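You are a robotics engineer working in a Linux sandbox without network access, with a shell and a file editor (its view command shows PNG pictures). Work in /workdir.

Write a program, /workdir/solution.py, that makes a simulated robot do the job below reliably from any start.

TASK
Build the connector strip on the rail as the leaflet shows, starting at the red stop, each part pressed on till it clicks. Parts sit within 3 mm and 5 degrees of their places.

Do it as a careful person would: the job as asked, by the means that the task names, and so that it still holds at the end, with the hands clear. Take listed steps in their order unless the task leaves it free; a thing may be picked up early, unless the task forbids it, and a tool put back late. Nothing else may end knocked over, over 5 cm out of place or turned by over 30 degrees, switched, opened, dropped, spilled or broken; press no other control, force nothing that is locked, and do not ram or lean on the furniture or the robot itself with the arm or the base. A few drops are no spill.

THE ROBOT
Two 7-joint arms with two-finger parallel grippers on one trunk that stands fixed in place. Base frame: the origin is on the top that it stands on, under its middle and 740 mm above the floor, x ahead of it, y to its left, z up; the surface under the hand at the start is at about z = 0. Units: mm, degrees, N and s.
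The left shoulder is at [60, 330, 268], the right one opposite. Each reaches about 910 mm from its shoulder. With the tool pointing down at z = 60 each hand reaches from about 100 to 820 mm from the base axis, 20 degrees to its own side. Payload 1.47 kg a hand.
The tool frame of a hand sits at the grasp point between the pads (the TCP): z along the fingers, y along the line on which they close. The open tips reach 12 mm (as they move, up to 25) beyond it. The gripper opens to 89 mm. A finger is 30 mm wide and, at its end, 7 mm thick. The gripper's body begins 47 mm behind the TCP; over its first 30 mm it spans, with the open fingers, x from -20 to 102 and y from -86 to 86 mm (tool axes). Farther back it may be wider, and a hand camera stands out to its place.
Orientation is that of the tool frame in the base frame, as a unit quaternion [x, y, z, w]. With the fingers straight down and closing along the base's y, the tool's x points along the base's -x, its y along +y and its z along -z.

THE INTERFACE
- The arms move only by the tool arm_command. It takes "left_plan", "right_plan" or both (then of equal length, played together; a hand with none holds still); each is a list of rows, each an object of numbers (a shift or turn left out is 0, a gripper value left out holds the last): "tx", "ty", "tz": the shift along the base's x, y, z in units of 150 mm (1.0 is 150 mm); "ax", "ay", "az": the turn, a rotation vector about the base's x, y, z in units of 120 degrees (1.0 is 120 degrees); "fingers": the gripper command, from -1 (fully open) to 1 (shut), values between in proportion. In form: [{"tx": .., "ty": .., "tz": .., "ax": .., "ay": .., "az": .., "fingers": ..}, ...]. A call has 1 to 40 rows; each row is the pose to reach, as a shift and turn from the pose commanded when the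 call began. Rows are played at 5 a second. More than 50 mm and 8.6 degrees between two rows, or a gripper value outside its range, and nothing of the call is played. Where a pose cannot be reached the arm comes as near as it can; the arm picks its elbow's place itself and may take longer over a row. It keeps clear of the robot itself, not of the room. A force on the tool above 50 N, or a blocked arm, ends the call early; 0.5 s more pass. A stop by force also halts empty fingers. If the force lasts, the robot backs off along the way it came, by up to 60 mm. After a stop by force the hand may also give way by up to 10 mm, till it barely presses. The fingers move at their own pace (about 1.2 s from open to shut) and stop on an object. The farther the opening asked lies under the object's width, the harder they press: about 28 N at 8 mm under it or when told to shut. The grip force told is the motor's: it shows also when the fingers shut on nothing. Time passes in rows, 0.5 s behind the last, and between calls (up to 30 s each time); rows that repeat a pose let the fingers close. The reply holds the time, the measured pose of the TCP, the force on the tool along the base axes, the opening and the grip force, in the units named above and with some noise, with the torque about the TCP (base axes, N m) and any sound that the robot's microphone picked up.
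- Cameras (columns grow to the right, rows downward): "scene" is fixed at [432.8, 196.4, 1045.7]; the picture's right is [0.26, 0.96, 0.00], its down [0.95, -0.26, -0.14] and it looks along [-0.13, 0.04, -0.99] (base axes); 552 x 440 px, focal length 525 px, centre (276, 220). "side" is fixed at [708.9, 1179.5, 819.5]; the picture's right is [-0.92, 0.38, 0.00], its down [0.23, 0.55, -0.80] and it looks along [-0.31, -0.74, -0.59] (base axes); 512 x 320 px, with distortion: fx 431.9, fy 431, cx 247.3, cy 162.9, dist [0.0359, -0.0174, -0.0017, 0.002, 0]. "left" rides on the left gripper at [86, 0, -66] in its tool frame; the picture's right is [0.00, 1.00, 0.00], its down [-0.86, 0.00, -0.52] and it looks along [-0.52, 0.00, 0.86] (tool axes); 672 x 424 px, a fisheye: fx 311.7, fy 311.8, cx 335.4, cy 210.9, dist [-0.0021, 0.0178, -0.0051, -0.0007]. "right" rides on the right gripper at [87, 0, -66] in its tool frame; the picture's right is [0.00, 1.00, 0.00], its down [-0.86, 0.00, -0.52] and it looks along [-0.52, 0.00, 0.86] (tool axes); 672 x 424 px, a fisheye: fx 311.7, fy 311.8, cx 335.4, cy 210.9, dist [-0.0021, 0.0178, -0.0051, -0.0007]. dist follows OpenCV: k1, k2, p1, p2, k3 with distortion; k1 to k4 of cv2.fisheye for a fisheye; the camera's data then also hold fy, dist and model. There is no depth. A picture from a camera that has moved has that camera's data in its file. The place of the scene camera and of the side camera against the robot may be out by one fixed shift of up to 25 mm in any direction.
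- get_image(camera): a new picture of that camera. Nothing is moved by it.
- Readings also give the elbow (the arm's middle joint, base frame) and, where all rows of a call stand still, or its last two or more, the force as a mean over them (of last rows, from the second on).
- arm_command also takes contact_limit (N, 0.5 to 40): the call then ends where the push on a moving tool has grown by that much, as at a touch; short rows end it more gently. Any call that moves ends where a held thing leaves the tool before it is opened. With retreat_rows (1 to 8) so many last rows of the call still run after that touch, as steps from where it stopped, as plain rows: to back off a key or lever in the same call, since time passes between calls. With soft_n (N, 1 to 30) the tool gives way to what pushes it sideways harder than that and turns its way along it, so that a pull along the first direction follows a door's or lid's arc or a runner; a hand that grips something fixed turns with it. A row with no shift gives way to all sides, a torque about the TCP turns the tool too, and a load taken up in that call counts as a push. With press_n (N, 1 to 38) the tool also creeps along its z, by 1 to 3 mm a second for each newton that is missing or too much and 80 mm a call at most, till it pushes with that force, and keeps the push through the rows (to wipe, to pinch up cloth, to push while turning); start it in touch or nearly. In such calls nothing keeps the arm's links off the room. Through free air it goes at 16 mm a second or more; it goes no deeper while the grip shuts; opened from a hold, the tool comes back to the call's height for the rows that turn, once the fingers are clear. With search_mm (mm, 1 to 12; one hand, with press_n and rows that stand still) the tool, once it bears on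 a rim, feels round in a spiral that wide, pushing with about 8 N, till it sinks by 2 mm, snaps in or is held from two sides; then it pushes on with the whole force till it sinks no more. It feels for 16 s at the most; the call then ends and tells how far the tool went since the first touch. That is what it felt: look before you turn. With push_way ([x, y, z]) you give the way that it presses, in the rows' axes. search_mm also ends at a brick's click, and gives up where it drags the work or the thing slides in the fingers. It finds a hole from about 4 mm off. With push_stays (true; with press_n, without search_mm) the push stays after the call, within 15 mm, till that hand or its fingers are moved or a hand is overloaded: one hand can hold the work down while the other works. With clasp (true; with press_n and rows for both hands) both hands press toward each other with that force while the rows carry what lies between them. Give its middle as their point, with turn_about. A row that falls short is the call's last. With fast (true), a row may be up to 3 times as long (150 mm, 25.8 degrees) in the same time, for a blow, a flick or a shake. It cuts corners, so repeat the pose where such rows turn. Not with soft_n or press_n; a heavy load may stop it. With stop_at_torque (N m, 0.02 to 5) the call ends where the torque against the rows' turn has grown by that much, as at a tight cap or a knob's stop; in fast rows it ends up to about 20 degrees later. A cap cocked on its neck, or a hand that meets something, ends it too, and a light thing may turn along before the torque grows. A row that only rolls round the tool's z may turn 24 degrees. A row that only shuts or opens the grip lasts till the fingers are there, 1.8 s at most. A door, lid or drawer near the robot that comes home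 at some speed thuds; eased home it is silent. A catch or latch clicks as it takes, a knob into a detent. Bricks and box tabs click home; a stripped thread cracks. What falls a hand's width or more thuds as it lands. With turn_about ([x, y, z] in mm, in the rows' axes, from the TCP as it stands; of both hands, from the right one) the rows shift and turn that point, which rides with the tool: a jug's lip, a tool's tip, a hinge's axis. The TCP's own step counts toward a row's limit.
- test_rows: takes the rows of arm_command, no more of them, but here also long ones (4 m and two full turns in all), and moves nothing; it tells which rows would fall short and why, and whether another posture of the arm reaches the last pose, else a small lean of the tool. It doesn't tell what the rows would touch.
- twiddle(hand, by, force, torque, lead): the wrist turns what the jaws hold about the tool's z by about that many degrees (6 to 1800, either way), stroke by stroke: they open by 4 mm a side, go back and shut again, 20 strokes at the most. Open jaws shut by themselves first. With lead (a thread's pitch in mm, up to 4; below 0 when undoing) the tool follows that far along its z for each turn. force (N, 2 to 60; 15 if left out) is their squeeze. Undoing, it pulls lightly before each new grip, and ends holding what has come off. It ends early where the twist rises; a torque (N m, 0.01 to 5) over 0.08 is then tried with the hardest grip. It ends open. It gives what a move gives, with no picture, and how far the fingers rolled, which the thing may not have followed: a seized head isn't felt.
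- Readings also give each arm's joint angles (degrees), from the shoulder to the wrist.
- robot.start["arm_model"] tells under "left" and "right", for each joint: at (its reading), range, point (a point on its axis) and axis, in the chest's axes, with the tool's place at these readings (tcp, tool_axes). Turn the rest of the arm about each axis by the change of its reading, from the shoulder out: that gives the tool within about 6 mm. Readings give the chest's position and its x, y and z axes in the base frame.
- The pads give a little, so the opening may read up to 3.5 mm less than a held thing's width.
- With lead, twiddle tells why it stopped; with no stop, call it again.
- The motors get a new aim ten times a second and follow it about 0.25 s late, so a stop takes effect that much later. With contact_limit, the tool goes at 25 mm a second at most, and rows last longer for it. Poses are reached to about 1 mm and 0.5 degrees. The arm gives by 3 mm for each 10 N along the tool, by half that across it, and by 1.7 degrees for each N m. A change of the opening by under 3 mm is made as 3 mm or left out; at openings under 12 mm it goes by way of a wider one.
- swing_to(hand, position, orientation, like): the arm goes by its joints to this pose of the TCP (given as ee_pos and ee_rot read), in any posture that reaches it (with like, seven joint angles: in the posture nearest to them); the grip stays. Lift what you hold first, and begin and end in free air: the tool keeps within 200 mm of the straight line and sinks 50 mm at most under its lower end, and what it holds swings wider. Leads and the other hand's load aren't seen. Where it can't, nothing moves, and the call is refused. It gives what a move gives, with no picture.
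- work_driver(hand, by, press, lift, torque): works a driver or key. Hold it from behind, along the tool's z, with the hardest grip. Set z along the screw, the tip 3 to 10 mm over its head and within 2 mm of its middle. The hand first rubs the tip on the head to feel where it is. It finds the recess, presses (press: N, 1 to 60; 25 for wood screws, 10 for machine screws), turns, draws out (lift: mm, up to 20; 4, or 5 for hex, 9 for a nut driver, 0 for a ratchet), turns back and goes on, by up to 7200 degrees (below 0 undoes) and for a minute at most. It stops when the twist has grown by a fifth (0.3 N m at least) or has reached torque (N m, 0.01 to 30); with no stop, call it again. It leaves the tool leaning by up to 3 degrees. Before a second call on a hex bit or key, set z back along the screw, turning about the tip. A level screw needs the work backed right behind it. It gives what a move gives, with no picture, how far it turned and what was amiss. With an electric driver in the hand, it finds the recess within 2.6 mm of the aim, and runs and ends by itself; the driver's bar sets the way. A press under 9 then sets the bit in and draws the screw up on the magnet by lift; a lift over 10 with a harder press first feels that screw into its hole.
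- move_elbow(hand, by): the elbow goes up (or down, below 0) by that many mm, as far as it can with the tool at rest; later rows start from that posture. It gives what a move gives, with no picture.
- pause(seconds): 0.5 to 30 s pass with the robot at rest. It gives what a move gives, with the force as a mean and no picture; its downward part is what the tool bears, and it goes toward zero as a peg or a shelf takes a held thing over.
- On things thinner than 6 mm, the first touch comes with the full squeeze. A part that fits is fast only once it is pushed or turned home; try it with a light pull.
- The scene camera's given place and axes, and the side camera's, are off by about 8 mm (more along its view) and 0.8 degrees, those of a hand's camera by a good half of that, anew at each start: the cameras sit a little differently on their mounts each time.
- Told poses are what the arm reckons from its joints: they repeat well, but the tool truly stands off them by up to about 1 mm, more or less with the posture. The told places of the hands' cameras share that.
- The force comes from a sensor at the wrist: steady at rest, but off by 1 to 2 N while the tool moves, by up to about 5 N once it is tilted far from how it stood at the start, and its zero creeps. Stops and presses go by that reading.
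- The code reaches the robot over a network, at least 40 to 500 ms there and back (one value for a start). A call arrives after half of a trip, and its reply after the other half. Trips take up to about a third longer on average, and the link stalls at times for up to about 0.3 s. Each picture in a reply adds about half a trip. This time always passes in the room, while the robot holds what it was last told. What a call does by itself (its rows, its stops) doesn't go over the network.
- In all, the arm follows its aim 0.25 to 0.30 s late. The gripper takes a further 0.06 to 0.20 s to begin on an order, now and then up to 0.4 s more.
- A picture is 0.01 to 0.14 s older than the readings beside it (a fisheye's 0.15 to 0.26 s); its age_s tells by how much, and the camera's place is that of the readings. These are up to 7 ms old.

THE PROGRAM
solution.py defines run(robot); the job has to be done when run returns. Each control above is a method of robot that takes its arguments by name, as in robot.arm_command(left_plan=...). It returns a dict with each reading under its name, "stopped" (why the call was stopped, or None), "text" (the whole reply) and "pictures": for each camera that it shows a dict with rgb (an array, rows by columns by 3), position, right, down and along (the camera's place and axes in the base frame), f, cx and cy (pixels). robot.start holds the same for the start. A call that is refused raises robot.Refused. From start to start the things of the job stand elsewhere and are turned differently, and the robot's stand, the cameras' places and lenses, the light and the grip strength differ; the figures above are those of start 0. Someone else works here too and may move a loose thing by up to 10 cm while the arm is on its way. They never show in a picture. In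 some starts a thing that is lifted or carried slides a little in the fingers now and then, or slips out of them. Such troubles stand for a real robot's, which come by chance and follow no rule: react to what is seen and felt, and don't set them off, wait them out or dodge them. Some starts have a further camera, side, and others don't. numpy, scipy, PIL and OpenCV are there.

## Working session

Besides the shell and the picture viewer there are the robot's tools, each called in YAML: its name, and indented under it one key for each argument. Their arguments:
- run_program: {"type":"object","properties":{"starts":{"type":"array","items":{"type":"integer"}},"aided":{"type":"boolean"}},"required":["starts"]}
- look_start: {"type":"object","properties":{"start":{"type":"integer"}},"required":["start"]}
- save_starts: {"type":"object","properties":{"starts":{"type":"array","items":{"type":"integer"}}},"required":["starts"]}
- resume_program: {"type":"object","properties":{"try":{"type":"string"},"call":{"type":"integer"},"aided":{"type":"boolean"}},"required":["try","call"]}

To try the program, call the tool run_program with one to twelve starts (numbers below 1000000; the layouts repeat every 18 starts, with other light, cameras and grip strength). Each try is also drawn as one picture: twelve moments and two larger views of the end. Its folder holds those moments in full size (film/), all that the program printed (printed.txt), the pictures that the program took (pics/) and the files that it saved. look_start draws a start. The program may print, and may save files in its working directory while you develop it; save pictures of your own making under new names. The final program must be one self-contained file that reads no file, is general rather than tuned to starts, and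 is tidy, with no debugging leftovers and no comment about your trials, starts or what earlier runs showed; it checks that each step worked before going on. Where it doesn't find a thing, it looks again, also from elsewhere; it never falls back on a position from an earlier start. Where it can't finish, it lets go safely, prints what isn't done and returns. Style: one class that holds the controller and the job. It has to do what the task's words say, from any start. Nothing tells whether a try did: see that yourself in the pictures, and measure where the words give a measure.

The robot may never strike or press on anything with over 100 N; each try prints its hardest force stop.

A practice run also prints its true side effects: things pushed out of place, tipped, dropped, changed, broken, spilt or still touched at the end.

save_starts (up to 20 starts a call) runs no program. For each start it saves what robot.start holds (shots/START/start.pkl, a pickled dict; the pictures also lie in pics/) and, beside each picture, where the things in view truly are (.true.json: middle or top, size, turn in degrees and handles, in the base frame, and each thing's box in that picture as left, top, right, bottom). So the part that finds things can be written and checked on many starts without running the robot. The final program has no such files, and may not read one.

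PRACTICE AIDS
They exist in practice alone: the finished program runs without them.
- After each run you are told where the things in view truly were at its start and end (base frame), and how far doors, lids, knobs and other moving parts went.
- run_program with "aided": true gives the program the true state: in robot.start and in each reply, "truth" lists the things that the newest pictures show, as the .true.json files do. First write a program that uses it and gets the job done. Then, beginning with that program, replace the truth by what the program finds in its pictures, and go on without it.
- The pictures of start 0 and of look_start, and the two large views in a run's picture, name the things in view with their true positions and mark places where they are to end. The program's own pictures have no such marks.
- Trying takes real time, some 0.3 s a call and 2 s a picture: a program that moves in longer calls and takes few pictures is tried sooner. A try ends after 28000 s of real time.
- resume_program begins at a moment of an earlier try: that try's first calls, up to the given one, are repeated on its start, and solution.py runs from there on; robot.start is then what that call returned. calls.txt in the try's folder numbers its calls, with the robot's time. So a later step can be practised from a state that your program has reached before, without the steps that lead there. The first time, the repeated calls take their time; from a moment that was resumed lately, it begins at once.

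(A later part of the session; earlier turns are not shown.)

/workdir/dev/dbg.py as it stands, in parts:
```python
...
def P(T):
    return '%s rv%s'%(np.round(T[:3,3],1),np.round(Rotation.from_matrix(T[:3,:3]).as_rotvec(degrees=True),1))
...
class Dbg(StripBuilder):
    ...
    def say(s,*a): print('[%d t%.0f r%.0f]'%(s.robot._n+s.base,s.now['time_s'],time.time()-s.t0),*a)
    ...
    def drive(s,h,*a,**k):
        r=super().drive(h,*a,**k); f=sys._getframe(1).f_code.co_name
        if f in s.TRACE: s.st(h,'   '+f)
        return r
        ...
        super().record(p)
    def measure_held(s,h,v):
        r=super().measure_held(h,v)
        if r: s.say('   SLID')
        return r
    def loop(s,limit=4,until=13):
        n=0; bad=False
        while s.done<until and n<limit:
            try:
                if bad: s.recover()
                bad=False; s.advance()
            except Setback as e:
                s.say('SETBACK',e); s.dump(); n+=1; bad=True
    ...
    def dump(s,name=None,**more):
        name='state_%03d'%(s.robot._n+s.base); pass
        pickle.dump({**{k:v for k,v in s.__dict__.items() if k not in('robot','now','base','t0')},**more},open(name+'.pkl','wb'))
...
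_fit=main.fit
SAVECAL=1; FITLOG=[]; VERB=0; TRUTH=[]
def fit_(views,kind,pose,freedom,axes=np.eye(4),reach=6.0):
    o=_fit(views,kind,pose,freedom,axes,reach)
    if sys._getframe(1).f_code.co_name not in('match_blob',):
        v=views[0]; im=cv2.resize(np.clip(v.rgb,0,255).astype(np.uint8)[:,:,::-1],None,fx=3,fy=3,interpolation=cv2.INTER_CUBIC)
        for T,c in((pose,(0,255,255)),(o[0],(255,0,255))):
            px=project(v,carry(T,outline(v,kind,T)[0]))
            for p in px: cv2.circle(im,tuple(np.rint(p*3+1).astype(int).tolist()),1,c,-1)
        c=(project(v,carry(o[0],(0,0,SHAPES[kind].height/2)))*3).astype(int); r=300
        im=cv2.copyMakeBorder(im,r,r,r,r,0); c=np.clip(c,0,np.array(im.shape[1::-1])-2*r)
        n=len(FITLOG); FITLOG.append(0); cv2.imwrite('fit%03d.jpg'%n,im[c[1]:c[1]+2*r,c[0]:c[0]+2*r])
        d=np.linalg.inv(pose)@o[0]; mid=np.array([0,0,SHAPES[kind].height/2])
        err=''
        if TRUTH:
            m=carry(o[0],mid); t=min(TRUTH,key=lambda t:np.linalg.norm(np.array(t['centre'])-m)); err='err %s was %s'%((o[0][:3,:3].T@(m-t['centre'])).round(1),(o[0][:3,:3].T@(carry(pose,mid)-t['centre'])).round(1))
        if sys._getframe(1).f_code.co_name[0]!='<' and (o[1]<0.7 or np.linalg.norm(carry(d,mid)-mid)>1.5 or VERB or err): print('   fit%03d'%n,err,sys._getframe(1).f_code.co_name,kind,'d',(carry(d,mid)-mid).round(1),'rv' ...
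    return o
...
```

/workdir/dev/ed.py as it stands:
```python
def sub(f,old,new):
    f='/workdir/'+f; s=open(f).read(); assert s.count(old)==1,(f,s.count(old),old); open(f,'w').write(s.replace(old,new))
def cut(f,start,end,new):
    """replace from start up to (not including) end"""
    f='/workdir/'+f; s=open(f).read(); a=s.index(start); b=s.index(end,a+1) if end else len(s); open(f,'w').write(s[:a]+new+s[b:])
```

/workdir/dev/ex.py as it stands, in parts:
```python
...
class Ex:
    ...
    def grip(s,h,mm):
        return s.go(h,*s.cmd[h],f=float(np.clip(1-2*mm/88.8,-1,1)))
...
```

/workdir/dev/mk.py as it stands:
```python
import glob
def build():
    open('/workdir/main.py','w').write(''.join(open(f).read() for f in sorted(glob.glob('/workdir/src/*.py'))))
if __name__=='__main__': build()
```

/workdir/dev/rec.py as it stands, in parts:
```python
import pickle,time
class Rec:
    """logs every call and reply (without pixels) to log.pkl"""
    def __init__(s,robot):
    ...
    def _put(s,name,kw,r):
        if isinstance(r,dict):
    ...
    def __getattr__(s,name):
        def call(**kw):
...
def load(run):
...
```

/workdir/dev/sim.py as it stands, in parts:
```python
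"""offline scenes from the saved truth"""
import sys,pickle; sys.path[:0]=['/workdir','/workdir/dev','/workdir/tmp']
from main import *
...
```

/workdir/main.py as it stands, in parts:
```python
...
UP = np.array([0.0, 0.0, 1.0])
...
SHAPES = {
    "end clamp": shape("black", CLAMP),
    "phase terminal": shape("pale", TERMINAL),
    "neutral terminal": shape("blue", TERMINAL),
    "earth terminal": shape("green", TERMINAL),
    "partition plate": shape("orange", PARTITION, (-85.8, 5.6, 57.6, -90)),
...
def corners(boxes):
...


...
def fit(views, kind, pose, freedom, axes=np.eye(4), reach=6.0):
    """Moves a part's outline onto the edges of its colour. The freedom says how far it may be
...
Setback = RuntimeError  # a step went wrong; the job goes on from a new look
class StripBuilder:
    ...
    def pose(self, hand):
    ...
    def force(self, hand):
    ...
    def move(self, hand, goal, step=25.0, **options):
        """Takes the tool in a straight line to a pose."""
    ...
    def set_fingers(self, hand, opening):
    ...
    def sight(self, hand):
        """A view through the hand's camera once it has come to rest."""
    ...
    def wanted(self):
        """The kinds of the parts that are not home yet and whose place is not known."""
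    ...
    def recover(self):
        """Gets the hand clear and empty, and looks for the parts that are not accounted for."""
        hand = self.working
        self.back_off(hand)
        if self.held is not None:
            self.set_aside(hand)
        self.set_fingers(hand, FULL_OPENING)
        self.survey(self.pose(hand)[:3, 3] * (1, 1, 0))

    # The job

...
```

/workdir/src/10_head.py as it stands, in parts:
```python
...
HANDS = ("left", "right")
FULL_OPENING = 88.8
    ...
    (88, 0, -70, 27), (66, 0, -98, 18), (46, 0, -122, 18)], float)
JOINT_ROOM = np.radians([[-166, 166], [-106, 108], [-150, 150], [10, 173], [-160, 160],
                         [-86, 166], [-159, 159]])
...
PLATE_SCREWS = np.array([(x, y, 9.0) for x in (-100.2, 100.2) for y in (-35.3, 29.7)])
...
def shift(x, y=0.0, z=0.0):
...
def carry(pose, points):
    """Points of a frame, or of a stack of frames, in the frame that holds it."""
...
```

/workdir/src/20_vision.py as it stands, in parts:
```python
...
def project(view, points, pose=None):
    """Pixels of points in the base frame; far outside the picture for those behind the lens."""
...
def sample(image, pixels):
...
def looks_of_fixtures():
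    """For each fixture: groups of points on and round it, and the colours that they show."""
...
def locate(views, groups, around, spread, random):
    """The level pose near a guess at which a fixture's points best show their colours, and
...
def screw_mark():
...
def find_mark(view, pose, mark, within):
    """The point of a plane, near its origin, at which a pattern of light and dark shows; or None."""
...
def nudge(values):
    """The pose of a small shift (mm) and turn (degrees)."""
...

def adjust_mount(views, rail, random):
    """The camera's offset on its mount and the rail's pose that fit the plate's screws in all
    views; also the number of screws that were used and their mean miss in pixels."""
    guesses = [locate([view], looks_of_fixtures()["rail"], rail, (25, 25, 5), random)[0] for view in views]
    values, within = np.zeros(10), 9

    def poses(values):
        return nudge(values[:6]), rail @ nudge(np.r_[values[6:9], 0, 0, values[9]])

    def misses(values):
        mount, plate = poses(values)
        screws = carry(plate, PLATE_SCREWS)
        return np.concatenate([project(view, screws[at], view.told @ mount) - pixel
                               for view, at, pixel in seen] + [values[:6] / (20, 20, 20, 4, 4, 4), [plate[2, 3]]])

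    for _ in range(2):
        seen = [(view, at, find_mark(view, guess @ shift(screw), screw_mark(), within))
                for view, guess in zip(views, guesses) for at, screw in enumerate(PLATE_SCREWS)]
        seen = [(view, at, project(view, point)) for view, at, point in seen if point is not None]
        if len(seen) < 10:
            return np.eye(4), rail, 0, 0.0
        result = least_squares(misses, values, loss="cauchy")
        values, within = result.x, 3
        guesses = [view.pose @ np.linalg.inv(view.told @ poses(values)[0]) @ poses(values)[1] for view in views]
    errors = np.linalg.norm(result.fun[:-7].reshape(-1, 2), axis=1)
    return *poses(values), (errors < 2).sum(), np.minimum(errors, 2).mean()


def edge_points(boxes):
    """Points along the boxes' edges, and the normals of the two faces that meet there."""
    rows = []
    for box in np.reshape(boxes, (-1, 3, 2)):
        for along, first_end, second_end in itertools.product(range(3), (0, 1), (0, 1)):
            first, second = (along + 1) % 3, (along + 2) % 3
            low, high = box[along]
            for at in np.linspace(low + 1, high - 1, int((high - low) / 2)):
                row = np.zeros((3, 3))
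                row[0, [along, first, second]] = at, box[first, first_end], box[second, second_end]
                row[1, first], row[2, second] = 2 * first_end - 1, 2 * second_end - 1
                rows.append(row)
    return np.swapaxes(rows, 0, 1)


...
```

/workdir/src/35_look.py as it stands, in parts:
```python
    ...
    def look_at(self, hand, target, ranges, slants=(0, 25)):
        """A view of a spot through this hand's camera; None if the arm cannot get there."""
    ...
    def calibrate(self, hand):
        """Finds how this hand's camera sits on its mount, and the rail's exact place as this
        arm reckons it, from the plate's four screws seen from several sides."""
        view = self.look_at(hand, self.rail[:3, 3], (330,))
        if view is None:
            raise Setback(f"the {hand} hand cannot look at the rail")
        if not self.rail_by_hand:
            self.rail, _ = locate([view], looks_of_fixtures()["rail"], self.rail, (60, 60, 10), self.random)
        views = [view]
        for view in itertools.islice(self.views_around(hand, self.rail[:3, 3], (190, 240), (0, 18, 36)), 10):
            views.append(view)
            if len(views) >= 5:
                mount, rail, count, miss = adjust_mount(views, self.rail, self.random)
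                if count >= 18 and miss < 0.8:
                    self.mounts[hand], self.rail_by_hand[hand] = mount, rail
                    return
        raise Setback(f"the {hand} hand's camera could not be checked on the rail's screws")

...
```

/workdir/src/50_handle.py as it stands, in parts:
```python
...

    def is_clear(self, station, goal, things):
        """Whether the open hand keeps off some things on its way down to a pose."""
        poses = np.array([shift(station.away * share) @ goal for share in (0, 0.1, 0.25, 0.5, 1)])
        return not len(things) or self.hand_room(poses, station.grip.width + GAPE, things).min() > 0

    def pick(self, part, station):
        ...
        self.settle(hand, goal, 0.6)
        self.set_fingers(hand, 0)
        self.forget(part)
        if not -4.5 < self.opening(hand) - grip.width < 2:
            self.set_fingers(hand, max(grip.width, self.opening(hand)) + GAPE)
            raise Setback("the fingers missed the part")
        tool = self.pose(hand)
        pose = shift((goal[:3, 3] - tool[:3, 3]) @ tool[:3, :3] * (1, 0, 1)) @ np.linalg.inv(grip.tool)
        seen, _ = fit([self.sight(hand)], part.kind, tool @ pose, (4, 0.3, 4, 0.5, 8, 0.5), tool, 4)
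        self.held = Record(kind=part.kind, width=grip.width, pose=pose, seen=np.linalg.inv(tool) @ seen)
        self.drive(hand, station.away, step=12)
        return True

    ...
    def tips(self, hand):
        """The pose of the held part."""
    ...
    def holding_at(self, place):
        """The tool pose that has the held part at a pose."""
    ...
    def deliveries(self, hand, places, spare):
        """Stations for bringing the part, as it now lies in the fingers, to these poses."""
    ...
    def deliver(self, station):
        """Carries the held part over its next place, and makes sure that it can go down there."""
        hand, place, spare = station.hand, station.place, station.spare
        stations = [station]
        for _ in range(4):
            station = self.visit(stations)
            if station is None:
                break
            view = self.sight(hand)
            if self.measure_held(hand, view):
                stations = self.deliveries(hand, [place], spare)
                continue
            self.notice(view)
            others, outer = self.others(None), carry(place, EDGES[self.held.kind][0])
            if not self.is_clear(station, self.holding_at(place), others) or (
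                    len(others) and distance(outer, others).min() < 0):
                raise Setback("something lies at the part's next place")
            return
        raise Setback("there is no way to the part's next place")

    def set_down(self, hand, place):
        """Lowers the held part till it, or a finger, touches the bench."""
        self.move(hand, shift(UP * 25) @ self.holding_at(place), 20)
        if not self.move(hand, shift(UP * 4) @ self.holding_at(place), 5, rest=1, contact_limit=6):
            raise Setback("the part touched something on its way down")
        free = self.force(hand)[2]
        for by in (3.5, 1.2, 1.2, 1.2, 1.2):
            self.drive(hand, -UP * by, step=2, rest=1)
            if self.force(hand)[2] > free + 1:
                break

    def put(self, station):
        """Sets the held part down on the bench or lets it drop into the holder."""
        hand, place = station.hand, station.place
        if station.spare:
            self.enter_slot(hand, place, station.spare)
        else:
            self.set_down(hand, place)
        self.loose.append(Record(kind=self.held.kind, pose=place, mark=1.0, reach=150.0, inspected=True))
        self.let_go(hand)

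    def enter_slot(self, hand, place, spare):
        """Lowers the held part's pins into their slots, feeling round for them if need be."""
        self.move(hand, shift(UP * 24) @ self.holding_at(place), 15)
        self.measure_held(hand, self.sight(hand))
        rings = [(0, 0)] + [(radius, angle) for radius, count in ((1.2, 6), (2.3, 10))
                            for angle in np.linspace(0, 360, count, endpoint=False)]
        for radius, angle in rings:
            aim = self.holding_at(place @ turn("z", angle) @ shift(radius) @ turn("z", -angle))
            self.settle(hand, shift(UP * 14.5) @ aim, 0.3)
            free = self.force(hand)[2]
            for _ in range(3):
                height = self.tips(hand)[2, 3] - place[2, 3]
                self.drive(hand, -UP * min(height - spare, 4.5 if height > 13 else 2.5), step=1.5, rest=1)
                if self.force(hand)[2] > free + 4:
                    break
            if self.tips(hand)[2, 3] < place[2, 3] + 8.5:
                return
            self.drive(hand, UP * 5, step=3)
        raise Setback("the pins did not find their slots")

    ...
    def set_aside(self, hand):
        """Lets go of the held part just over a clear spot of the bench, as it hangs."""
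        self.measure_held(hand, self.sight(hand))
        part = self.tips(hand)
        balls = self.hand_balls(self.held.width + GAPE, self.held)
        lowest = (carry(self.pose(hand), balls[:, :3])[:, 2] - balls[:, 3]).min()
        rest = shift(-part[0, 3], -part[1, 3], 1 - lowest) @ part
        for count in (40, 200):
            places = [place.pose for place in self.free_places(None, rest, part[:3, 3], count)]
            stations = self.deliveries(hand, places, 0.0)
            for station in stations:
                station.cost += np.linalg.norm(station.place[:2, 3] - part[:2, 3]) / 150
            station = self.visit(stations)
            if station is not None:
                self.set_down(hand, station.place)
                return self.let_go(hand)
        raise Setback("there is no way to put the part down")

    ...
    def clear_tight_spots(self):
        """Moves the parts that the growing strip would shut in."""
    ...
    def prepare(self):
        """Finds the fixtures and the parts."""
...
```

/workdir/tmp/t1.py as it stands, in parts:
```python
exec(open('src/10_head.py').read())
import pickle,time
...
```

```bash
cd /workdir && cat > tmp/e1.py <<'E'
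import sys; sys.path[:0]=['/workdir/dev']
from ed import *
cut('src/20_vision.py','def adjust_mount(','def edge_points(','''def find_fingers(views, tool, mount):
    """Points on the outline of the open fingers, at the last view's tool pose; the pixels at
    which they show, dark in every view; and the outline's normals there."""
    view, steps = views[-1], np.arange(-9, 12, 0.25)
    image = np.max([other.rgb.sum(2) for other in views], 0).astype(np.float32)
    found = []
    for first, last, out in np.vstack([FINGER_EDGES, FINGER_EDGES * (1, -1, 1)]):
        points = np.linspace(first, last, 4)
        pixels, outer = project(view, carry(tool, [points, points + out]), view.told @ mount)
        normals = np.gradient(pixels, axis=0)[:, ::-1] * (1, -1)
        normals *= (np.sign(((outer - pixels) * normals).sum(1)) / np.linalg.norm(normals, axis=1))[:, None]
        profiles = sample(image, pixels[:, None] + steps[:, None] * normals[:, None])
        for point, pixel, normal, profile in zip(carry(tool, points), pixels, normals, profiles):
            at = np.convolve(np.diff(np.log(profile + 60)), np.ones(5), "same").argmax()
            near = np.s_[max(at - 7, 0):at + 8]
            rises = np.maximum(np.diff(profile)[near], 1e-6)
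            found.append((point, pixel + normal * (rises @ (steps[:-1][near] + 0.125)) / rises.sum(), normal))
    return map(np.array, zip(*found))


def adjust_mount(views, tool, rail, random):
    """The camera's offset on its mount and the rail's pose that fit the plate's screws and the
    fingers in all views; also the number of screws that were used and their mean miss in pixels."""
    guesses = [locate([view], looks_of_fixtures()["rail"], rail, (25, 25, 5), random)[0] for view in views]
    values, fingers = np.zeros(10), None

    def poses(values):
        return nudge(values[:6]), rail @ nudge(np.r_[values[6:9], 0, 0, values[9]])

    def misses(values):
        mount, plate = poses(values)
        screws = carry(plate, PLATE_SCREWS)
        rows = [project(view, screws[at], view.told @ mount) - pixel for view, at, pixel in seen]
        if fingers:
            points, pixels, normals = fingers
            rows.append(((project(views[-1], points, views[-1].told @ mount) - pixels) * normals).sum(1))
        return np.concatenate(rows + [values[:6] / (20, 20, 20, 4, 4, 4), [plate[2, 3]]])

    for within in (9, 3):
        seen = [(view, at, find_mark(view, guess @ shift(screw), screw_mark(), within))
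                for view, guess in zip(views, guesses) for at, screw in enumerate(PLATE_SCREWS)]
        seen = [(view, at, project(view, point)) for view, at, point in seen if point is not None]
        if len(seen) < 10:
            return np.eye(4), rail, 0, 0.0
        values = least_squares(misses, values, loss="cauchy").x
        guesses = [view.pose @ np.linalg.inv(view.told @ poses(values)[0]) @ poses(values)[1] for view in views]
    for loss in ("soft_l1", "cauchy"):
        fingers = list(find_fingers(views, tool, poses(values)[0]))
        result = least_squares(misses, values, loss=loss)
        values = result.x
    errors = np.linalg.norm(result.fun[:2 * len(seen)].reshape(-1, 2), axis=1)
    return *poses(values), (errors < 3).sum(), np.minimum(errors, 3).mean()


''')
sub('src/10_head.py','JOINT_ROOM = np','''# Edges of a wide open finger that the hand's camera sees: both ends, and the way out of it.
FINGER_EDGES = np.array([((15, 46.4, 10.7), (15, 49, 10.7), (0, 0, 1)),
                         ((-11, 45.1, 12.1), (11, 45.1, 12.1), (0, -1, 0)),
                         ((-15, 44.7, 8), (-15, 44.7, -16), (0, -1, 0)),
                         ((15, 51.9, 8), (15, 51.9, -4), (0, 1, 0))])
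JOINT_ROOM = np''')
sub('src/35_look.py','adjust_mount(views, self.rail, self.random)','adjust_mount(views, self.pose(hand), self.rail, self.random)')
sub('src/35_look.py','miss < 0.8','miss < 1.2')
sub('src/35_look.py','''        view = self.look_at(hand, self.rail[:3, 3], (330,))
        if view is None:
            raise Setback(f"the {hand} hand cannot''','''        self.set_fingers(hand, FULL_OPENING)
        view = self.look_at(hand, self.rail[:3, 3], (330,))
        if view is None:
            raise Setback(f"the {hand} hand cannot''')
E
python tmp/e1.py; python dev/mk.py; cat > tmp/f3.py <<'E'
import sys; sys.path[:0]=['/workdir/dev']
from sim import *
import re
out={}
for s in range(20,32):
  for h in HANDS:
    d=pickle.load(open(f'runs/022_start{s}/cal_{h}.pkl','rb')); V=d['views']
    for v in V: v.rgb=v.rgb.astype(np.float32)
    m,r,c,e=adjust_mount(V,d['tool'],d['rail'],np.random.default_rng(0))
    p,px,n=find_fingers(V,d['tool'],m); res=((project(V[-1],p,V[-1].told@m)-px)*n).sum(1)
    yaw=lambda r:np.degrees(np.arctan2(r[1,0],r[0,0]))
    print(s,h[0],c,'%.2f'%e,'fing %.2f'%np.median(np.abs(res)),'old',d['rail'][:3,3].round(1),'%.2f'%yaw(d['rail']),'new',r[:3,3].round(1),'%.2f'%yaw(r),'dm',(m[:3,3]-d['mount'][:3,3]).round(1),Rotation.from_matrix(m[:3,:3]).as_rotvec(degrees=True).round(2))
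    out[s,h]=(m,r)
pickle.dump(out,open('tmp/newcal.pkl','wb'))
E
python tmp/f3.py
```

```text
20 l 19 0.28 fing 0.11 old [279.4 215.6  -0.1] -134.62 new [279.5 215.5   0.1] -135.17 dm [ 0.4  0.1 -0.4] [0.08 0.3  0.33]
20 r 20 0.53 fing 0.23 old [279.9 215.3   0. ] -134.94 new [279.7 215.5  -0.5] -134.93 dm [-1.4 -1.   0.6] [-0.1   0.29  0.17]
21 l 20 0.33 fing 0.10 old [279.1 215.7  -0.8] -134.90 new [279.1 215.7  -0.7] -134.84 dm [-0.4  0.4 -0.2] [ 0.2   0.5  -0.01]
21 r 18 0.44 fing 0.14 old [280.6 216.2  -0.3] -134.95 new [280.6 216.1   0.4] -134.97 dm [ 0.4  1.6 -0.5] [ 0.55 -0.25 -0.25]
22 l 18 0.36 fing 0.09 old [280.  216.2  -0.7] -134.56 new [280.  216.2  -0.5] -134.80 dm [ 0.7 -0.5 -0.5] [-0.22  0.22 -0.24]
22 r 21 0.38 fing 0.12 old [280.3 214.9  -0.5] -135.20 new [280.4 214.8  -0.1] -134.94 dm [ 0.2 -0.2 -0.6] [-0.19  0.07 -0.35]
23 l 18 0.48 fing 0.15 old [195.6 199.8  -0. ] -89.92 new [195.5 199.7  -0.4] -90.02 dm [ 0.5 -1.4  0.5] [ 0.15  0.08 -0.24]
23 r 20 0.39 fing 0.26 old [194.2 199.2  -0.4] -89.97 new [194.3 199.2  -0.3] -90.04 dm [0.5 0.8 0. ] [-0.13 -0.62  0.45]
24 l 18 0.16 fing 0.09 old [ 195.7 -100.1   -0.1] -89.91 new [ 195.7 -100.1   -0.2] -89.94 dm [ 0.1 -0.1  0.1] [-0.66  0.25 -0.42]
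24 r 21 0.43 fing 0.18 old [194.6 -99.7  -0.1] -89.98 new [194.7 -99.6  -0. ] -90.18 dm [1.6 1.3 0.3] [-0.14 -0.04  0.04]
25 l 19 0.50 fing 0.11 old [279.3 215.5   0.5] -134.48 new [279.2 215.4   0. ] -135.18 dm [ 1.2 -1.4  0.5] [-0.56 -0.38 -0.14]
25 r 18 0.70 fing 0.13 old [280.  213.5  -0.3] -134.87 new [280.  213.6  -0.8] -134.92 dm [-0.7 -2.4  0.3] [-0.27  0.21  0.38]
26 l 18 0.31 fing 0.26 old [195.2 199.8   0. ] -90.14 new [195.2 199.9  -0.2] -89.88 dm [-0.6 -0.1  0.4] [0.4  0.19 0.32]
26 r 20 0.84 fing 0.11 old [196.  199.   -0.8] -90.11 new [196.  199.   -0.9] -90.11 dm [-0.6 -0.7  0.1] [-0.48  0.11  0.35]
27 l 19 0.30 fing 0.13 old [278.9 215.4   1. ] -134.74 new [278.9 215.4   1. ] -134.88 dm [0.2 0.5 0.3] [ 0.33 -0.23 -0.43]
27 r 19 0.37 fing 0.16 old [279.7 216.   -0.1] -135.14 new [279.6 216.1  -0. ] -134.87 dm [-1.4 -0.  -0.1] [-0.01  0.53 -0.09]
28 l 19 0.29 fing 0.17 old [208.8 145.3  -0.2] -135.05 new [208.7 145.4  -0.1] -135.08 dm [ 0.7  0.3 -0.1] [ 0.05 -0.21  0.05]
28 r 18 0.78 fing 0.21 old [210.2 144.6  -0.4] -135.15 new [210.3 145.   -0.4] -134.49 dm [-3.8  0.2  0.9] [ 0.5   1.07 -0.42]
29 l 18 0.63 fing 0.13 old [ 195.7 -101.7   -0.6] -89.58 new [ 195.8 -101.6   -0.2] -89.90 dm [-0.   0.2 -0.8] [-0.09 -0.06  0.48]
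29 r 19 0.58 fing 0.15 old [194.9 -98.9  -0.7] -89.97 new [195.  -98.9   0. ] -89.90 dm [-1.   2.2 -0.8] [0.36 0.14 0.32]
30 l 19 0.51 fing 0.18 old [195.3 199.9   0.5] -89.97 new [195.3 199.9  -0. ] -89.97 dm [ 0.1 -0.3  1.1] [ 0.04 -0.19 -0.17]
30 r 20 0.29 fing 0.10 old [194.7 199.1  -0.3] -90.05 new [194.8 199.1  -0.2] -90.01 dm [ 0.7  0.1 -0.3] [ 0.52 -0.03 -0.32]
31 l 20 0.29 fing 0.38 old [195.3 200.8  -0.3] -89.82 new [195.3 200.8  -0.3] -90.08 dm [0.5 0.6 0.2] [-0.27  0.14  0.32]
31 r 18 0.29 fing 0.11 old [195.8 199.8   0.1] -89.98 new [195.7 199.7   0.3] -90.08 dm [-0.7  0.6 -0.3] [-0.13  0.5  -0.27]
```

```bash
cd /workdir && cat > tmp/e2.py <<'E'
import sys; sys.path[:0]=['/workdir/dev']
from ed import *
cut('src/50_handle.py','    def measure_held(','    def is_clear(','''    def fit_held(self, hand, view, pose):
        """Fits the held part to a view as it can shift and turn between the pads."""
        tool = self.pose(hand)
        pose, support = fit([view], self.held.kind, tool @ pose, (4, 0.3, 4, 0.5, 10, 0.5), tool, 4)
        return np.linalg.inv(tool) @ pose, support

    def measure_held(self, hand, view):
        """Follows the held part by how it shows between the fingers; true if it has slid."""
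        held, down = self.held, -self.pose(hand)[2, :3] * (1, 0, 1)
        spots, best = carry(held.pose, corners(SHAPES[held.kind].boxes[0])[0]), (0.0, None)
        for drop in (0, 4, 8, 12):
            seen, support = self.fit_held(hand, view, shift(down * drop) @ held.seen)
            slide = seen @ np.linalg.inv(held.seen)
            if np.linalg.norm(carry(slide, spots) - spots, axis=1).max() < 2.2:
                support, slide = support + 0.12, None
            best = max(best, (support, slide), key=lambda result: result[0])
        support, slide = best
        if slide is None or support < max(0.5, 0.75 * held.support):
            return False
        held.seen, held.pose = slide @ held.seen, slide @ held.pose
        return True

''')
sub('src/50_handle.py','''        seen, _ = fit([self.sight(hand)], part.kind, tool @ pose, (4, 0.3, 4, 0.5, 8, 0.5), tool, 4)
        self.held = Record(kind=part.kind, width=grip.width, pose=pose, seen=np.linalg.inv(tool) @ seen)
''','''        self.held = Record(kind=part.kind, width=grip.width, pose=pose)
        self.held.seen, self.held.support = self.fit_held(hand, self.sight(hand), pose)
''')
sub('src/50_handle.py','''        stations = [station]
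        for _ in range(4):''','''        stations, plumb = [station], max(self.pose(hand)[2, 2], station.pose[2, 2]) < -0.995
        if not plumb and self.measure_held(hand, self.sight(hand)):
            stations = self.deliveries(hand, [place], spare)
        for _ in range(4):''')
sub('src/50_handle.py','            if self.measure_held(hand, view):\n                stations','            if plumb and self.measure_held(hand, view):\n                stations')
cut('src/50_handle.py','    def set_down(','    def put(','''    def set_down(self, hand, place):
        """Lowers the held part till it, or a finger, touches the bench."""
        self.move(hand, shift(UP * 25) @ self.holding_at(place), 20)
        free = self.force(hand)[2]
        if not self.move(hand, shift(UP * 4) @ self.holding_at(place), 5, rest=1, contact_limit=6):
            if self.tips(hand)[2, 3] > place[2, 3] + 20:
                raise Setback("the part touched something on its way down")
        for by in (3.5, 1.2, 1.2, 1.2, 1.2, 2, 2, 2):
            self.drive(hand, -UP * by, step=2, rest=1)
            if self.force(hand)[2] > free + 1.2:
                break

''')
sub('src/50_handle.py','''        self.move(hand, shift(UP * 24) @ self.holding_at(place), 15)
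        self.measure_held(hand, self.sight(hand))
''','''        self.move(hand, shift(UP * 24) @ self.holding_at(place), 15)
        self.sight(hand)
''')
sub('src/50_handle.py','''        self.measure_held(hand, self.sight(hand))
        part = self.tips(hand)''','''        part = self.tips(hand)''')
sub('dev/dbg.py','SAVECAL=1','SAVECAL=0')
sub('dev/dbg.py',"not in('match_blob',):","not in('match_blob',) and sys._getframe(2).f_code.co_name!='measure_held':")
sub('dev/dbg.py',"""        r=super().measure_held(h,v)
        if r: s.say('   SLID')""","""        a=s.held.pose; r=super().measure_held(h,v)
        if r: s.say('   SLID',P(s.held.pose@np.linalg.inv(a)))""")
E
python tmp/e2.py; python dev/mk.py; cat > solution.py <<'E'
import sys; sys.path.insert(0,'/workdir/dev')
from dbg import *
def run(robot):
    b=Dbg(robot)
    try:
        b.prepare(); b.say('WANTED',b.wanted()); b.clear_tight_spots(); b.loop(5,13)
    except Exception:
        import traceback; traceback.print_exc(file=sys.stdout); b.dump()
    b.say('END',b.done)
    for i in range(70): print()
E
```

```text
(no output)
```

run_program:
  starts: [38,24]
  aided: true

```text
start 38: the program ran to its end; ended at 1223 s after 859 calls; force stops 0; side effects: ts clamp is still touched; picture: runs/023_start38/film.png
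truly, at the start (base frame, mm): end clamp middle [439.0, 447.0, 6.0], turned -110.0 degrees; phase terminal middle [544.0, 398.0, 8.0], turned -165.0 degrees; phase terminal middle [384.0, 164.0, 8.0], turned -47.0 degrees; phase terminal middle [490.0, 235.0, 8.0], turned -119.0 degrees; partition plate middle [267.0, 65.0, 34.0], turned -135.0 degrees; neutral terminal middle [126.0, 130.0, 8.0], turned -113.0 degrees; neutral terminal middle [179.0, 247.0, 8.0], turned 141.0 degrees; earth terminal middle [225.0, 364.0, 8.0], turned 38.0 degrees; earth terminal middle [64.0, -112.0, 8.0], turned 65.0 degrees; end clamp middle [277.0, 315.0, 6.0], turned -171.0 degrees; plug-in bridge middle [321.0, 7.0, 4.0], turned 38.0 degrees; plug-in bridge middle [318.0, 124.0, 4.0], turned 170.0 degrees; marker tag middle [329.0, -161.0, 6.0], turned 122.0 degrees; leaflet middle [575.0, 8.0, 133.0], turned -140.0 degrees
truly, at the end (base frame, mm): end clamp middle [237.0, 172.0, 114.0], turned 45.0 degrees; phase terminal middle [293.0, 229.0, 45.0], turned 45.0 degrees; phase terminal middle [314.0, 251.0, 45.0], turned 45.0 degrees; phase terminal middle [304.0, 240.0, 45.0], turned 45.0 degrees; partition plate middle [286.0, 222.0, 49.0], turned -135.0 degrees; neutral terminal middle [268.0, 204.0, 45.0], turned 45.0 degrees; neutral terminal middle [279.0, 215.0, 45.0], turned -135.0 degrees; earth terminal middle [257.0, 193.0, 45.0], turned 45.0 degrees; earth terminal middle [246.0, 182.0, 45.0], turned 45.0 degrees; end clamp middle [324.0, 261.0, 41.0], turned 45.0 degrees; plug-in bridge middle [321.0, 7.0, 4.0], turned 38.0 degrees; plug-in bridge middle [313.0, 149.0, 4.0], turned -169.0 degrees; marker tag middle [329.0, -161.0, 6.0], turned 122.0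 degrees; leaflet middle [575.0, 8.0, 133.0], turned -140.0 degrees
[-0.1 -0.2 -0. ] rv [0.  0.  0.1] sup 0.88
   fit089 err [ 0.8 -0.9 -1.1] was [ 0.4 -2.  -0.4] fit_held earth terminal d [ 0.4  1.  -0.6] rv [ 1.5 -0.1 -0.1] sup 0.74
[802 t1146 r1185]    enter_rail at [50.4 -0.4 30. ] F [-0.4 -0.4 -1. ] T [ 0.09 -0.06 -0.01]
[807 t1152 r1194]    enter_rail at [49.8  0.2 22. ] F [-0.1 -0.2 -1. ] T [ 0.06 -0.02 -0.01]
[808 t1153 r1196]    enter_rail at [48.4 -0.1 21.8] F [ 0.  0. -1.] T [ 0.05 -0.01 -0.01]
[809 t1154 r1198]    enter_rail at [47.6  0.7 21.8] F [-0.1  0.  -1. ] T [ 0.04 -0.03 -0.01]
[810 t1155 r1200]    enter_rail at [46.2  0.3 21.2] F [-0.1  0.1 -1.1] T [ 0.01 -0.02 -0.01]
[811 t1156 r1202]    enter_rail at [46.2  0.6 21.7] F [ 1.5 -0.4 -1.4] T [-0.   -0.03  0.01]
[812 t1158 r1204]    press at [46.   0.5 19.6] F [ 4.2 -0.1  0.7] T [0.01 0.03 0.03]
[813 t1160 r1207]    press at [45.9  0.4 19.5] F [6.7 1.  5. ] T [0.04 0.01 0.02]
[814 t1161 r1210]    press at [45.7  0.2 19.3] F [10.2  2.7 10.9] T [ 0.07 -0.04 -0.05]
[815 t1163 r1213]    press at [45.7  0.2 19.3] F [13.3  4.1 16.5] T [ 0.11 -0.11 -0.05]
[816 t1165 r1216]    press at [45.7  0.2 19.2] F [16.3  5.3 22.3] T [ 0.2  -0.16 -0.05]
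[817 t1166 r1220] arm_command ['heard: snap']
[817 t1166 r1220]    press at [46.4  0.3 18.6] F [21.7  8.5 28.6] T [ 0.24 -0.11 -0.07]
[818 t1168 r1223]    press at [46.4  0.4 18.6] F [13.2  4.4 13.4] T [ 0.18 -0.02 -0.04]
[820 t1172 r1228] STEP 9 end clamp stand right 60>30 [436. 447.   6.] [417. 108.   0.]
   fit090 err [-0.7 -0.  -0.9] was [-2.5 -0.   0.9] measure_loose end clamp d [ 1.7  0.  -1.8] rv [-0.   0.1 -0. ] sup 0.91
   fit091 err [-0.7 -0.  -1.1] was [-0.7 -0.  -0.9] measure_loose end clamp d [ 0.1  0.  -0.2] rv [-0.  -0.1 -0. ] sup 0.89
   fit092 err [-0.6  2.  -1. ] was [-0.5  0.  -1.1] fit_held end clamp d [-0.1  2.   0.1] rv [-0.3 -0.   0. ] sup 0.80
[843 t1204 r1263] STEP 9 end clamp seat right 0>0 [417. 108.  22.] [236. 174.  17.]
   fit093 err [ 1.2  0.3 -1. ] was [ 0.2  1.6 -1. ] measure_loose end clamp d [ 0.9 -1.3 -0. ] rv [ 0.  -0.   0.1] sup 0.98
   fit094 err [ 1.   0.5 -1. ] was [ 1.2  0.3 -1. ] measure_loose end clamp d [-0.1  0.2 -0. ] rv [ 0.  -0.  -0.3] sup 0.97
   fit095 err [ 1.2  0.3 -0.2] was [ 0.7  0.6 -0.1] fit_held end clamp d [ 0.5 -0.4 -0.2] rv [ 2.5 -0.2 -0.1] sup 0.78
[859 t1223 r1287]    SLID [-2. -0.  2.] rv[-0.1  1.8 -0. ]
[859 t1223 r1287] SETBACK there is no way to the part's next place
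[859 t1223 r1287] END 9

start 24: the program ran to its end; ended at 1238 s after 713 calls; force stops 1, the hardest at 50 N; side effects: none; picture: runs/023_start24/film.png
truly, at the start (base frame, mm): end clamp middle [105.0, 139.0, 6.0], turned 152.0 degrees; phase terminal middle [100.0, -226.0, 8.0], turned -132.0 degrees; phase terminal middle [262.0, 129.0, 8.0], turned -80.0 degrees; phase terminal middle [345.0, 202.0, 8.0], turned 123.0 degrees; partition plate middle [293.0, -215.0, 34.0], turned -90.0 degrees; neutral terminal middle [185.0, -401.0, 8.0], turned -32.0 degrees; neutral terminal middle [332.0, -16.0, 8.0], turned 112.0 degrees; earth terminal middle [362.0, -122.0, 8.0], turned -165.0 degrees; earth terminal middle [425.0, -404.0, 8.0], turned -63.0 degrees; end clamp middle [361.0, -301.0, 6.0], turned -163.0 degrees; plug-in bridge middle [83.0, -119.0, 4.0], turned -135.0 degrees; plug-in bridge middle [242.0, -58.0, 8.0], turned 74.0 degrees; marker tag middle [192.0, -470.0, 6.0], turned 84.0 degrees; leaflet middle [550.0, -29.0, 133.0], turned -100.0 degrees
truly, at the end (base frame, mm): end clamp middle [195.0, -36.0, 41.0], turned 90.0 degrees; phase terminal middle [195.0, -66.0, 45.0], turned 90.0 degrees; phase terminal middle [195.0, -50.0, 45.0], turned -90.0 degrees; phase terminal middle [195.0, -81.0, 45.0], turned -90.0 degrees; partition plate middle [195.0, -91.0, 49.0], turned -90.0 degrees; neutral terminal middle [195.0, -116.0, 45.0], turned -90.0 degrees; neutral terminal middle [195.0, -101.0, 45.0], turned -90.0 degrees; earth terminal middle [267.0, -142.0, 8.0], turned 88.0 degrees; earth terminal middle [425.0, -404.0, 8.0], turned -63.0 degrees; end clamp middle [361.0, -301.0, 6.0], turned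 -163.0 degrees; plug-in bridge middle [83.0, -119.0, 4.0], turned -135.0 degrees; plug-in bridge middle [242.0, -58.0, 8.0], turned 74.0 degrees; marker tag middle [192.0, -470.0, 6.0], turned 84.0 degrees; leaflet middle [550.0, -29.0, 133.0], turned -100.0 degrees
4 t1192 r1100] arm_command ['stops so far: 1, the hardest at 50 N']
[685 t1193 r1102] pause ['stops so far: 1, the hardest at 50 N']
   fit064 err [ 0.1 -0.8  0.5] was [-0.2 -0.5  0.5] fit_held earth terminal d [ 0.3 -0.3  0. ] rv [-1.2  0.1 -0.1] sup 0.56
[687 t1196 r1106] arm_command ['stops so far: 1, the hardest at 50 N']
[688 t1198 r1108] pause ['stops so far: 1, the hardest at 50 N']
[690 t1201 r1113] swing_to ['stops so far: 1, the hardest at 50 N']
[691 t1203 r1116] swing_to ['stops so far: 1, the hardest at 50 N']
[692 t1204 r1117] swing_to ['stops so far: 1, the hardest at 50 N']
[693 t1206 r1118] pause ['stops so far: 1, the hardest at 50 N']
[695 t1208 r1123] arm_command ['stops so far: 1, the hardest at 50 N']
[696 t1210 r1125] arm_command ['stops so far: 1, the hardest at 50 N']
[697 t1212 r1126] arm_command ['stops so far: 1, the hardest at 50 N']
[698 t1213 r1128] arm_command ['stops so far: 1, the hardest at 50 N']
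[699 t1215 r1129] arm_command ['stops so far: 1, the hardest at 50 N']
[699 t1215 r1129] STEP 7 earth terminal seat left 0>0 [ 302. -108.   26.] [ 196. -132.   17.]
[700 t1217 r1131] arm_command ['stops so far: 1, the hardest at 50 N']
[701 t1219 r1132] swing_to ['stops so far: 1, the hardest at 50 N']
[702 t1221 r1133] swing_to ['stops so far: 1, the hardest at 50 N']
[703 t1222 r1134] pause ['stops so far: 1, the hardest at 50 N']
   fit065 err [ 0.   0.6 -0.5] was [ 0.1  0.  -0.5] measure_loose earth terminal d [-0.   0.6 -0. ] rv [-0.  -0.  -0.3] sup 0.86
[705 t1225 r1137] arm_command ['stops so far: 1, the hardest at 50 N']
[706 t1226 r1137] pause ['stops so far: 1, the hardest at 50 N']
   fit066 err [-0.   0.5 -0.5] was [ 0.   0.6 -0.5] measure_loose earth terminal d [-0.  -0.1 -0. ] rv [-0.   0.   0.3] sup 0.89
[708 t1229 r1141] arm_command ['stops so far: 1, the hardest at 50 N']
[709 t1231 r1142] arm_command ['stops so far: 1, the hardest at 50 N']
[710 t1233 r1144] pause ['stops so far: 1, the hardest at 50 N']
   fit067 err [-0.3  0.5 -0.5] was [-0.2  0.4 -0.5] fit_held earth terminal d [-0.2  0.1 -0. ] rv [ 1.   0.1 -0.1] sup 0.71
[712 t1236 r1149] arm_command ['stops so far: 1, the hardest at 50 N']
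[713 t1238 r1151] swing_to ['stops so far: 1, the hardest at 50 N', 'stopped (left hand): the held thing left the tool; the commanded pose is now the measured one']
[713 t1238 r1151] SETBACK the part slipped out of the fingers
[713 t1238 r1151] END 7
```

```bash
cd /workdir; for s in 38 24; do echo == $s; grep -E "STEP|SETBACK|SLID|forget|record|heard|stopped|inspected|WANTED|calibrated" runs/023_start$s/printed.txt | sed "s/'stops so far: 1, the hardest at 50 N',\? \?//" | cut -c1-170; done
```

```text
== 38
[24 t34 r35] 6 calibrated left [3.2 0.3 5.9] rv[ 0.4 -0.2  0. ] rail [278.8 214.9   0.3] rv[  -0.    -0.  -135.1]
[42 t61 r69] WANTED []
[51 t78 r86] inspected end clamp [277.  314.4   5.7] n [0.01 0.01 1.  ]
[51 t78 r88] STEP 0 end clamp lay left 15>15 [277. 314.   6.] [455. 370.   6.]
[66 t102 r111]    SLID [-1.6  0.6 -1.4] rv[0. 4. 0.]
[74 t114 r127] STEP 0 end clamp stand left 60>30 [461. 348.   6.] [424. 341.   0.]
[100 t150 r166] STEP 0 end clamp seat left 0>0 [424. 341.  22.] [324. 260.  17.]
[134 t196 r228] arm_command ['heard: snap']
[137 t201 r233] STEP 1 phase terminal stand left 30>60 [382. 163.   8.] [550. 311.   0.]
[153 t221 r251]    SLID [-0.8  0.1  1.7] rv[ 0.1 -1.4 -0.2]
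[164 t237 r267] STEP 1 phase terminal seat left 0>0 [550. 311.  26.] [314. 250.  17.]
[197 t280 r311] arm_command ['heard: snap']
[200 t285 r316] STEP 2 phase terminal stand left 30>60 [490. 233.   7.] [550. 311.   0.]
[225 t317 r348] STEP 2 phase terminal seat left 0>0 [550. 311.  26.] [303. 239.  17.]
[257 t360 r395] arm_command ['heard: snap']
[260 t365 r398] STEP 3 phase terminal stand left 30>60 [544. 398.   7.] [476. 263.   0.]
[286 t399 r430] STEP 3 phase terminal seat left 0>0 [476. 263.  26.] [292. 228.  17.]
[315 t439 r468] arm_command ['heard: snap']
[318 t443 r471] STEP 4 partition plate seat left 0>0 [267.  66.  34.] [285. 221.  17.]
[349 t485 r519] arm_command ['heard: snap']
[352 t490 r525] STEP 5 neutral terminal lay right 30>30 [178. 246.   7.] [484. 274.   8.]
[379 t532 r560] 6 calibrated right [-0.   1.3 -7.1] rv[-0.6  0.1 -0.3] rail [278.9 216.8   0.3] rv[  -0.    -0.  -134.8]
[394 t553 r577]    SLID [-0.1 -0.1  2.8] rv[-0.1 -3.7  0.1]
[398 t558 r582]    record end clamp [438. 448.   6.] mark 0.79 reach 246
[406 t569 r593] STEP 5 neutral terminal stand left 60>30 [492. 298.   8.] [476. 263.   0.]
[439 t614 r627] STEP 5 neutral terminal seat left 0>0 [476. 263.  26.] [278. 214.  17.]
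[470 t655 r672] arm_command ['heard: snap']
[473 t661 r678] STEP 6 neutral terminal lay right 0>0 [125. 130.   7.] [-55. 201.   8.]
[493 t692 r710]    SLID [-1.8  0.7  1.5] rv[-0.1  4.1 -0.1]
[502 t704 r722] STEP 6 neutral terminal stand right 60>30 [-30. 194.   8.] [108. 163.   0.]
[515 t721 r737] arm_command ['stopped in row 5 (right hand): the held thing left the tool; the commanded pose is now the measured one']
[515 t721 r737] SETBACK the part slipped out of the fingers
[521 t732 r746]    record neutral terminal [-29. 195.   8.] mark 0.95 reach 332
[521 t732 r746] STEP 6 neutral terminal stand right 65>25 [-29. 195.   8.] [153.  89.   0.]
[545 t764 r777] STEP 6 neutral terminal seat right 0>0 [153.  89.  26.] [268. 205.  17.]
[580 t812 r831] arm_command ['heard: snap']
[583 t818 r838] STEP 7 earth terminal stand left 60>30 [224. 364.   7.] [417. 108.   0.]
[610 t860 r873] STEP 7 earth terminal seat right 0>0 [417. 108.  26.] [257. 193.  17.]
[646 t912 r944] arm_command ['heard: snap']
[649 t917 r953] STEP 8 earth terminal lay left 0>0 [  63. -113.    7.] [357.  56.   8.]
[680 t965 r996] STEP 8 earth terminal stand right 30>60 [374.  75.   8.] [419. 192.   0.]
[697 t994 r1021] SETBACK the part slipped out of the fingers
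[698 t994 r1021] arm_command ['stopped in row 1 (right hand): the held thing left the tool; the commanded pose is now the measured one']
[702 t1000 r1026]    forget notice blue bridge [318. 126.   4.]
[702 t1000 r1026]    record blue bridge [311. 151.   4.] mark 0.84 reach 345
[702 t1000 r1026]    record earth terminal [324.  90.   7.] mark 0.88 reach 351
[702 t1000 r1027] STEP 8 earth terminal stand right 30>60 [324.  90.   7.] [419. 192.   0.]
[714 t1018 r1044] arm_command ['stopped in row 5 (right hand): the held thing left the tool; the commanded pose is now the measured one']
[714 t1018 r1044] SETBACK the part slipped out of the fingers
[719 t1027 r1052]    record earth terminal [320.  85.   7.] mark 0.89 reach 330
[728 t1040 r1065] inspected earth terminal [321.   86.    7.2] n [0.04 0.01 1.  ]
[728 t1040 r1065] STEP 8 earth terminal stand right 32>60 [321.  86.   7.] [377. 105.   0.]
[741 t1059 r1083] arm_command ['stopped in row 6 (right hand): the held thing left the tool; the commanded pose is now the measured one']
[741 t1059 r1083] SETBACK the part slipped out of the fingers
[746 t1067 r1091]    record earth terminal [317.  88.   7.] mark 0.89 reach 332
[755 t1080 r1104] inspected earth terminal [317.6  88.6   7.2] n [ 0.04 -0.    1.  ]
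[755 t1080 r1105] STEP 8 earth terminal stand right 32>60 [318.  89.   7.] [419. 192.   0.]
[781 t1118 r1148] STEP 8 earth terminal seat right 0>0 [419. 192.  26.] [246. 184.  17.]
[817 t1166 r1220] arm_command ['heard: snap']
[820 t1172 r1228] STEP 9 end clamp stand right 60>30 [436. 447.   6.] [417. 108.   0.]
[843 t1204 r1263] STEP 9 end clamp seat right 0>0 [417. 108.  22.] [236. 174.  17.]
[859 t1223 r1287]    SLID [-2. -0.  2.] rv[-0.1  1.8 -0. ]
[859 t1223 r1287] SETBACK there is no way to the part's next place
== 24
[26 t49 r43] 6 calibrated right [ 2.2  3.6 -4.9] rv[-0.1 -0.1  0.1] rail [194.6 -99.5   0.1] rv[ -0.   -0.  -90.3]
[35 t67 r63] WANTED []
[44 t85 r79] inspected blue bridge [240.5 -57.6   8.2] n [ 0.34 -0.14  0.93]
[44 t85 r81] STEP 0 end clamp lay right 0>0 [106. 138.   6.] [129. 171.   6.]
[62 t119 r113]    SLID [ 0.2 -0.4  0.9] rv[-0.  -4.1 -0.2]
[71 t132 r129] STEP 0 end clamp stand right 30>60 [150. 178.   6.] [344. 104.   0.]
[86 t153 r149]    SLID [-6.1 -0.  14. ] rv[ 0.  18.6 -0. ]
[99 t173 r171] STEP 0 end clamp seat right 0>0 [344. 104.  22.] [195. -36.  17.]
[103 t178 r176]    forget measure_loose end clamp [344. 104.  22.]
[103 t178 r176] SETBACK the part is not where it was
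[114 t196 r192]    record end clamp [353. 101.   6.] mark 0.86 reach 356
[114 t196 r194] STEP 0 end clamp lay right 0>0 [353. 101.   6.] [216. 224.   6.]
[121 t208 r206]    forget measure_loose end clamp [353. 100.   6.]
[121 t208 r206] SETBACK the part is not where it was
[132 t226 r223]    record end clamp [417. 115.   6.] mark 0.84 reach 356
[132 t226 r224] STEP 0 end clamp lay right 15>15 [417. 115.   6.] [129. 171.   6.]
[154 t262 r257] STEP 0 end clamp stand right 30>60 [150. 178.   6.] [344. 104.   0.]
[182 t304 r288] STEP 0 end clamp seat right 0>0 [344. 104.  22.] [195. -36.  17.]
[213 t354 r344] arm_command ['heard: snap']
[216 t359 r351] STEP 1 phase terminal stand left 60>30 [261. 129.   7.] [290. 120.   0.]
[242 t416 r386] 5 calibrated left [-4.2 -0.4 -3.2] rv[-0.7  0.2 -0.4] rail [ 195.8 -100.2   -0.1] rv[  0.   0. -90.]
[268 t462 r419] STEP 1 phase terminal seat left 0>0 [290. 120.  26.] [196. -50.  17.]
[297 t507 r464] arm_command ['heard: snap']
[300 t513 r468] STEP 2 phase terminal lay left 15>15 [  98. -225.    8.] [377.  66.   8.]
[324 t553 r506] STEP 2 phase terminal stand right 60>30 [363.  87.   8.] [237. 109.   0.]
[355 t618 r562] STEP 2 phase terminal seat right 0>0 [237. 109.  26.] [195. -65.  17.]
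[383 t662 r608] arm_command ['heard: snap']
[386 t668 r613] STEP 3 phase terminal stand right 30>60 [344. 202.   7.] [138. 144.   0.]
[410 t706 r643] STEP 3 phase terminal seat right 0>0 [138. 144.  26.] [195. -80.  17.]
[430 t734 r671]    SLID [-5.  -0.1  4.6] rv[0.1 3.2 0. ]
[446 t761 r714] arm_command ['heard: snap']
[449 t767 r721] STEP 4 partition plate seat left 0>0 [ 293. -214.   34.] [195. -90.  17.]
[457 t787 r732] swing_to ['stopped (left hand): the force on the tool passed its limit at 50 N (the readings are from after the stop); th']
[457 t787 r732] SETBACK the arm was stopped on its way
[459 t792 r735] STEP 4 partition plate seat left 0>0 [ 293. -214.   34.] [196. -91.  17.]
[493 t853 r789] arm_command ['heard: snap', ]
[496 t859 r794] STEP 5 neutral terminal stand right 60>30 [331. -16.   7.] [305.  67.   0.]
[523 t909 r828]    record blue bridge [236. -59.   4.] mark 0.70 reach 178
[528 t918 r835] STEP 5 neutral terminal seat left 0>0 [305.  67.  26.] [ 195. -100.   17.]
[573 t1000 r913] arm_command ['heard: snap', ]
[576 t1005 r920] STEP 6 neutral terminal stand right 60>30 [ 185. -401.    8.] [305.  67.   0.]
[591 t1029 r943]    SLID [-1.4  0.4 -0. ] rv[ 0.2  6.6 -0.1]
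[592 t1029 r944] SETBACK there is no way to the part's next place
[610 t1061 r975]    record end clamp [ 359. -304.    6.] mark 0.73 reach 459
[610 t1061 r976]    record neutral terminal [ 285. -521.    7.] mark 0.90 reach 332
[610 t1061 r976] STEP 6 neutral terminal stand right 60>30 [ 285. -521.    7.] [305.  67.   0.]
[626 t1090 r999]    SLID [-1.8  0.3 -0.5] rv[0.1 6.4 0. ]
[636 t1108 r1017] STEP 6 neutral terminal seat left 0>0 [305.  67.  26.] [ 194. -116.   17.]
[672 t1172 r1081] arm_command ['heard: snap', ]
[675 t1178 r1088] STEP 7 earth terminal stand left 30>60 [ 362. -122.    8.] [ 302. -108.    0.]
[699 t1215 r1129] STEP 7 earth terminal seat left 0>0 [ 302. -108.   26.] [ 196. -132.   17.]
[713 t1238 r1151] swing_to ['stopped (left hand): the held thing left the tool; the commanded pose is now the measured one']
[713 t1238 r1151] SETBACK the part slipped out of the fingers
```

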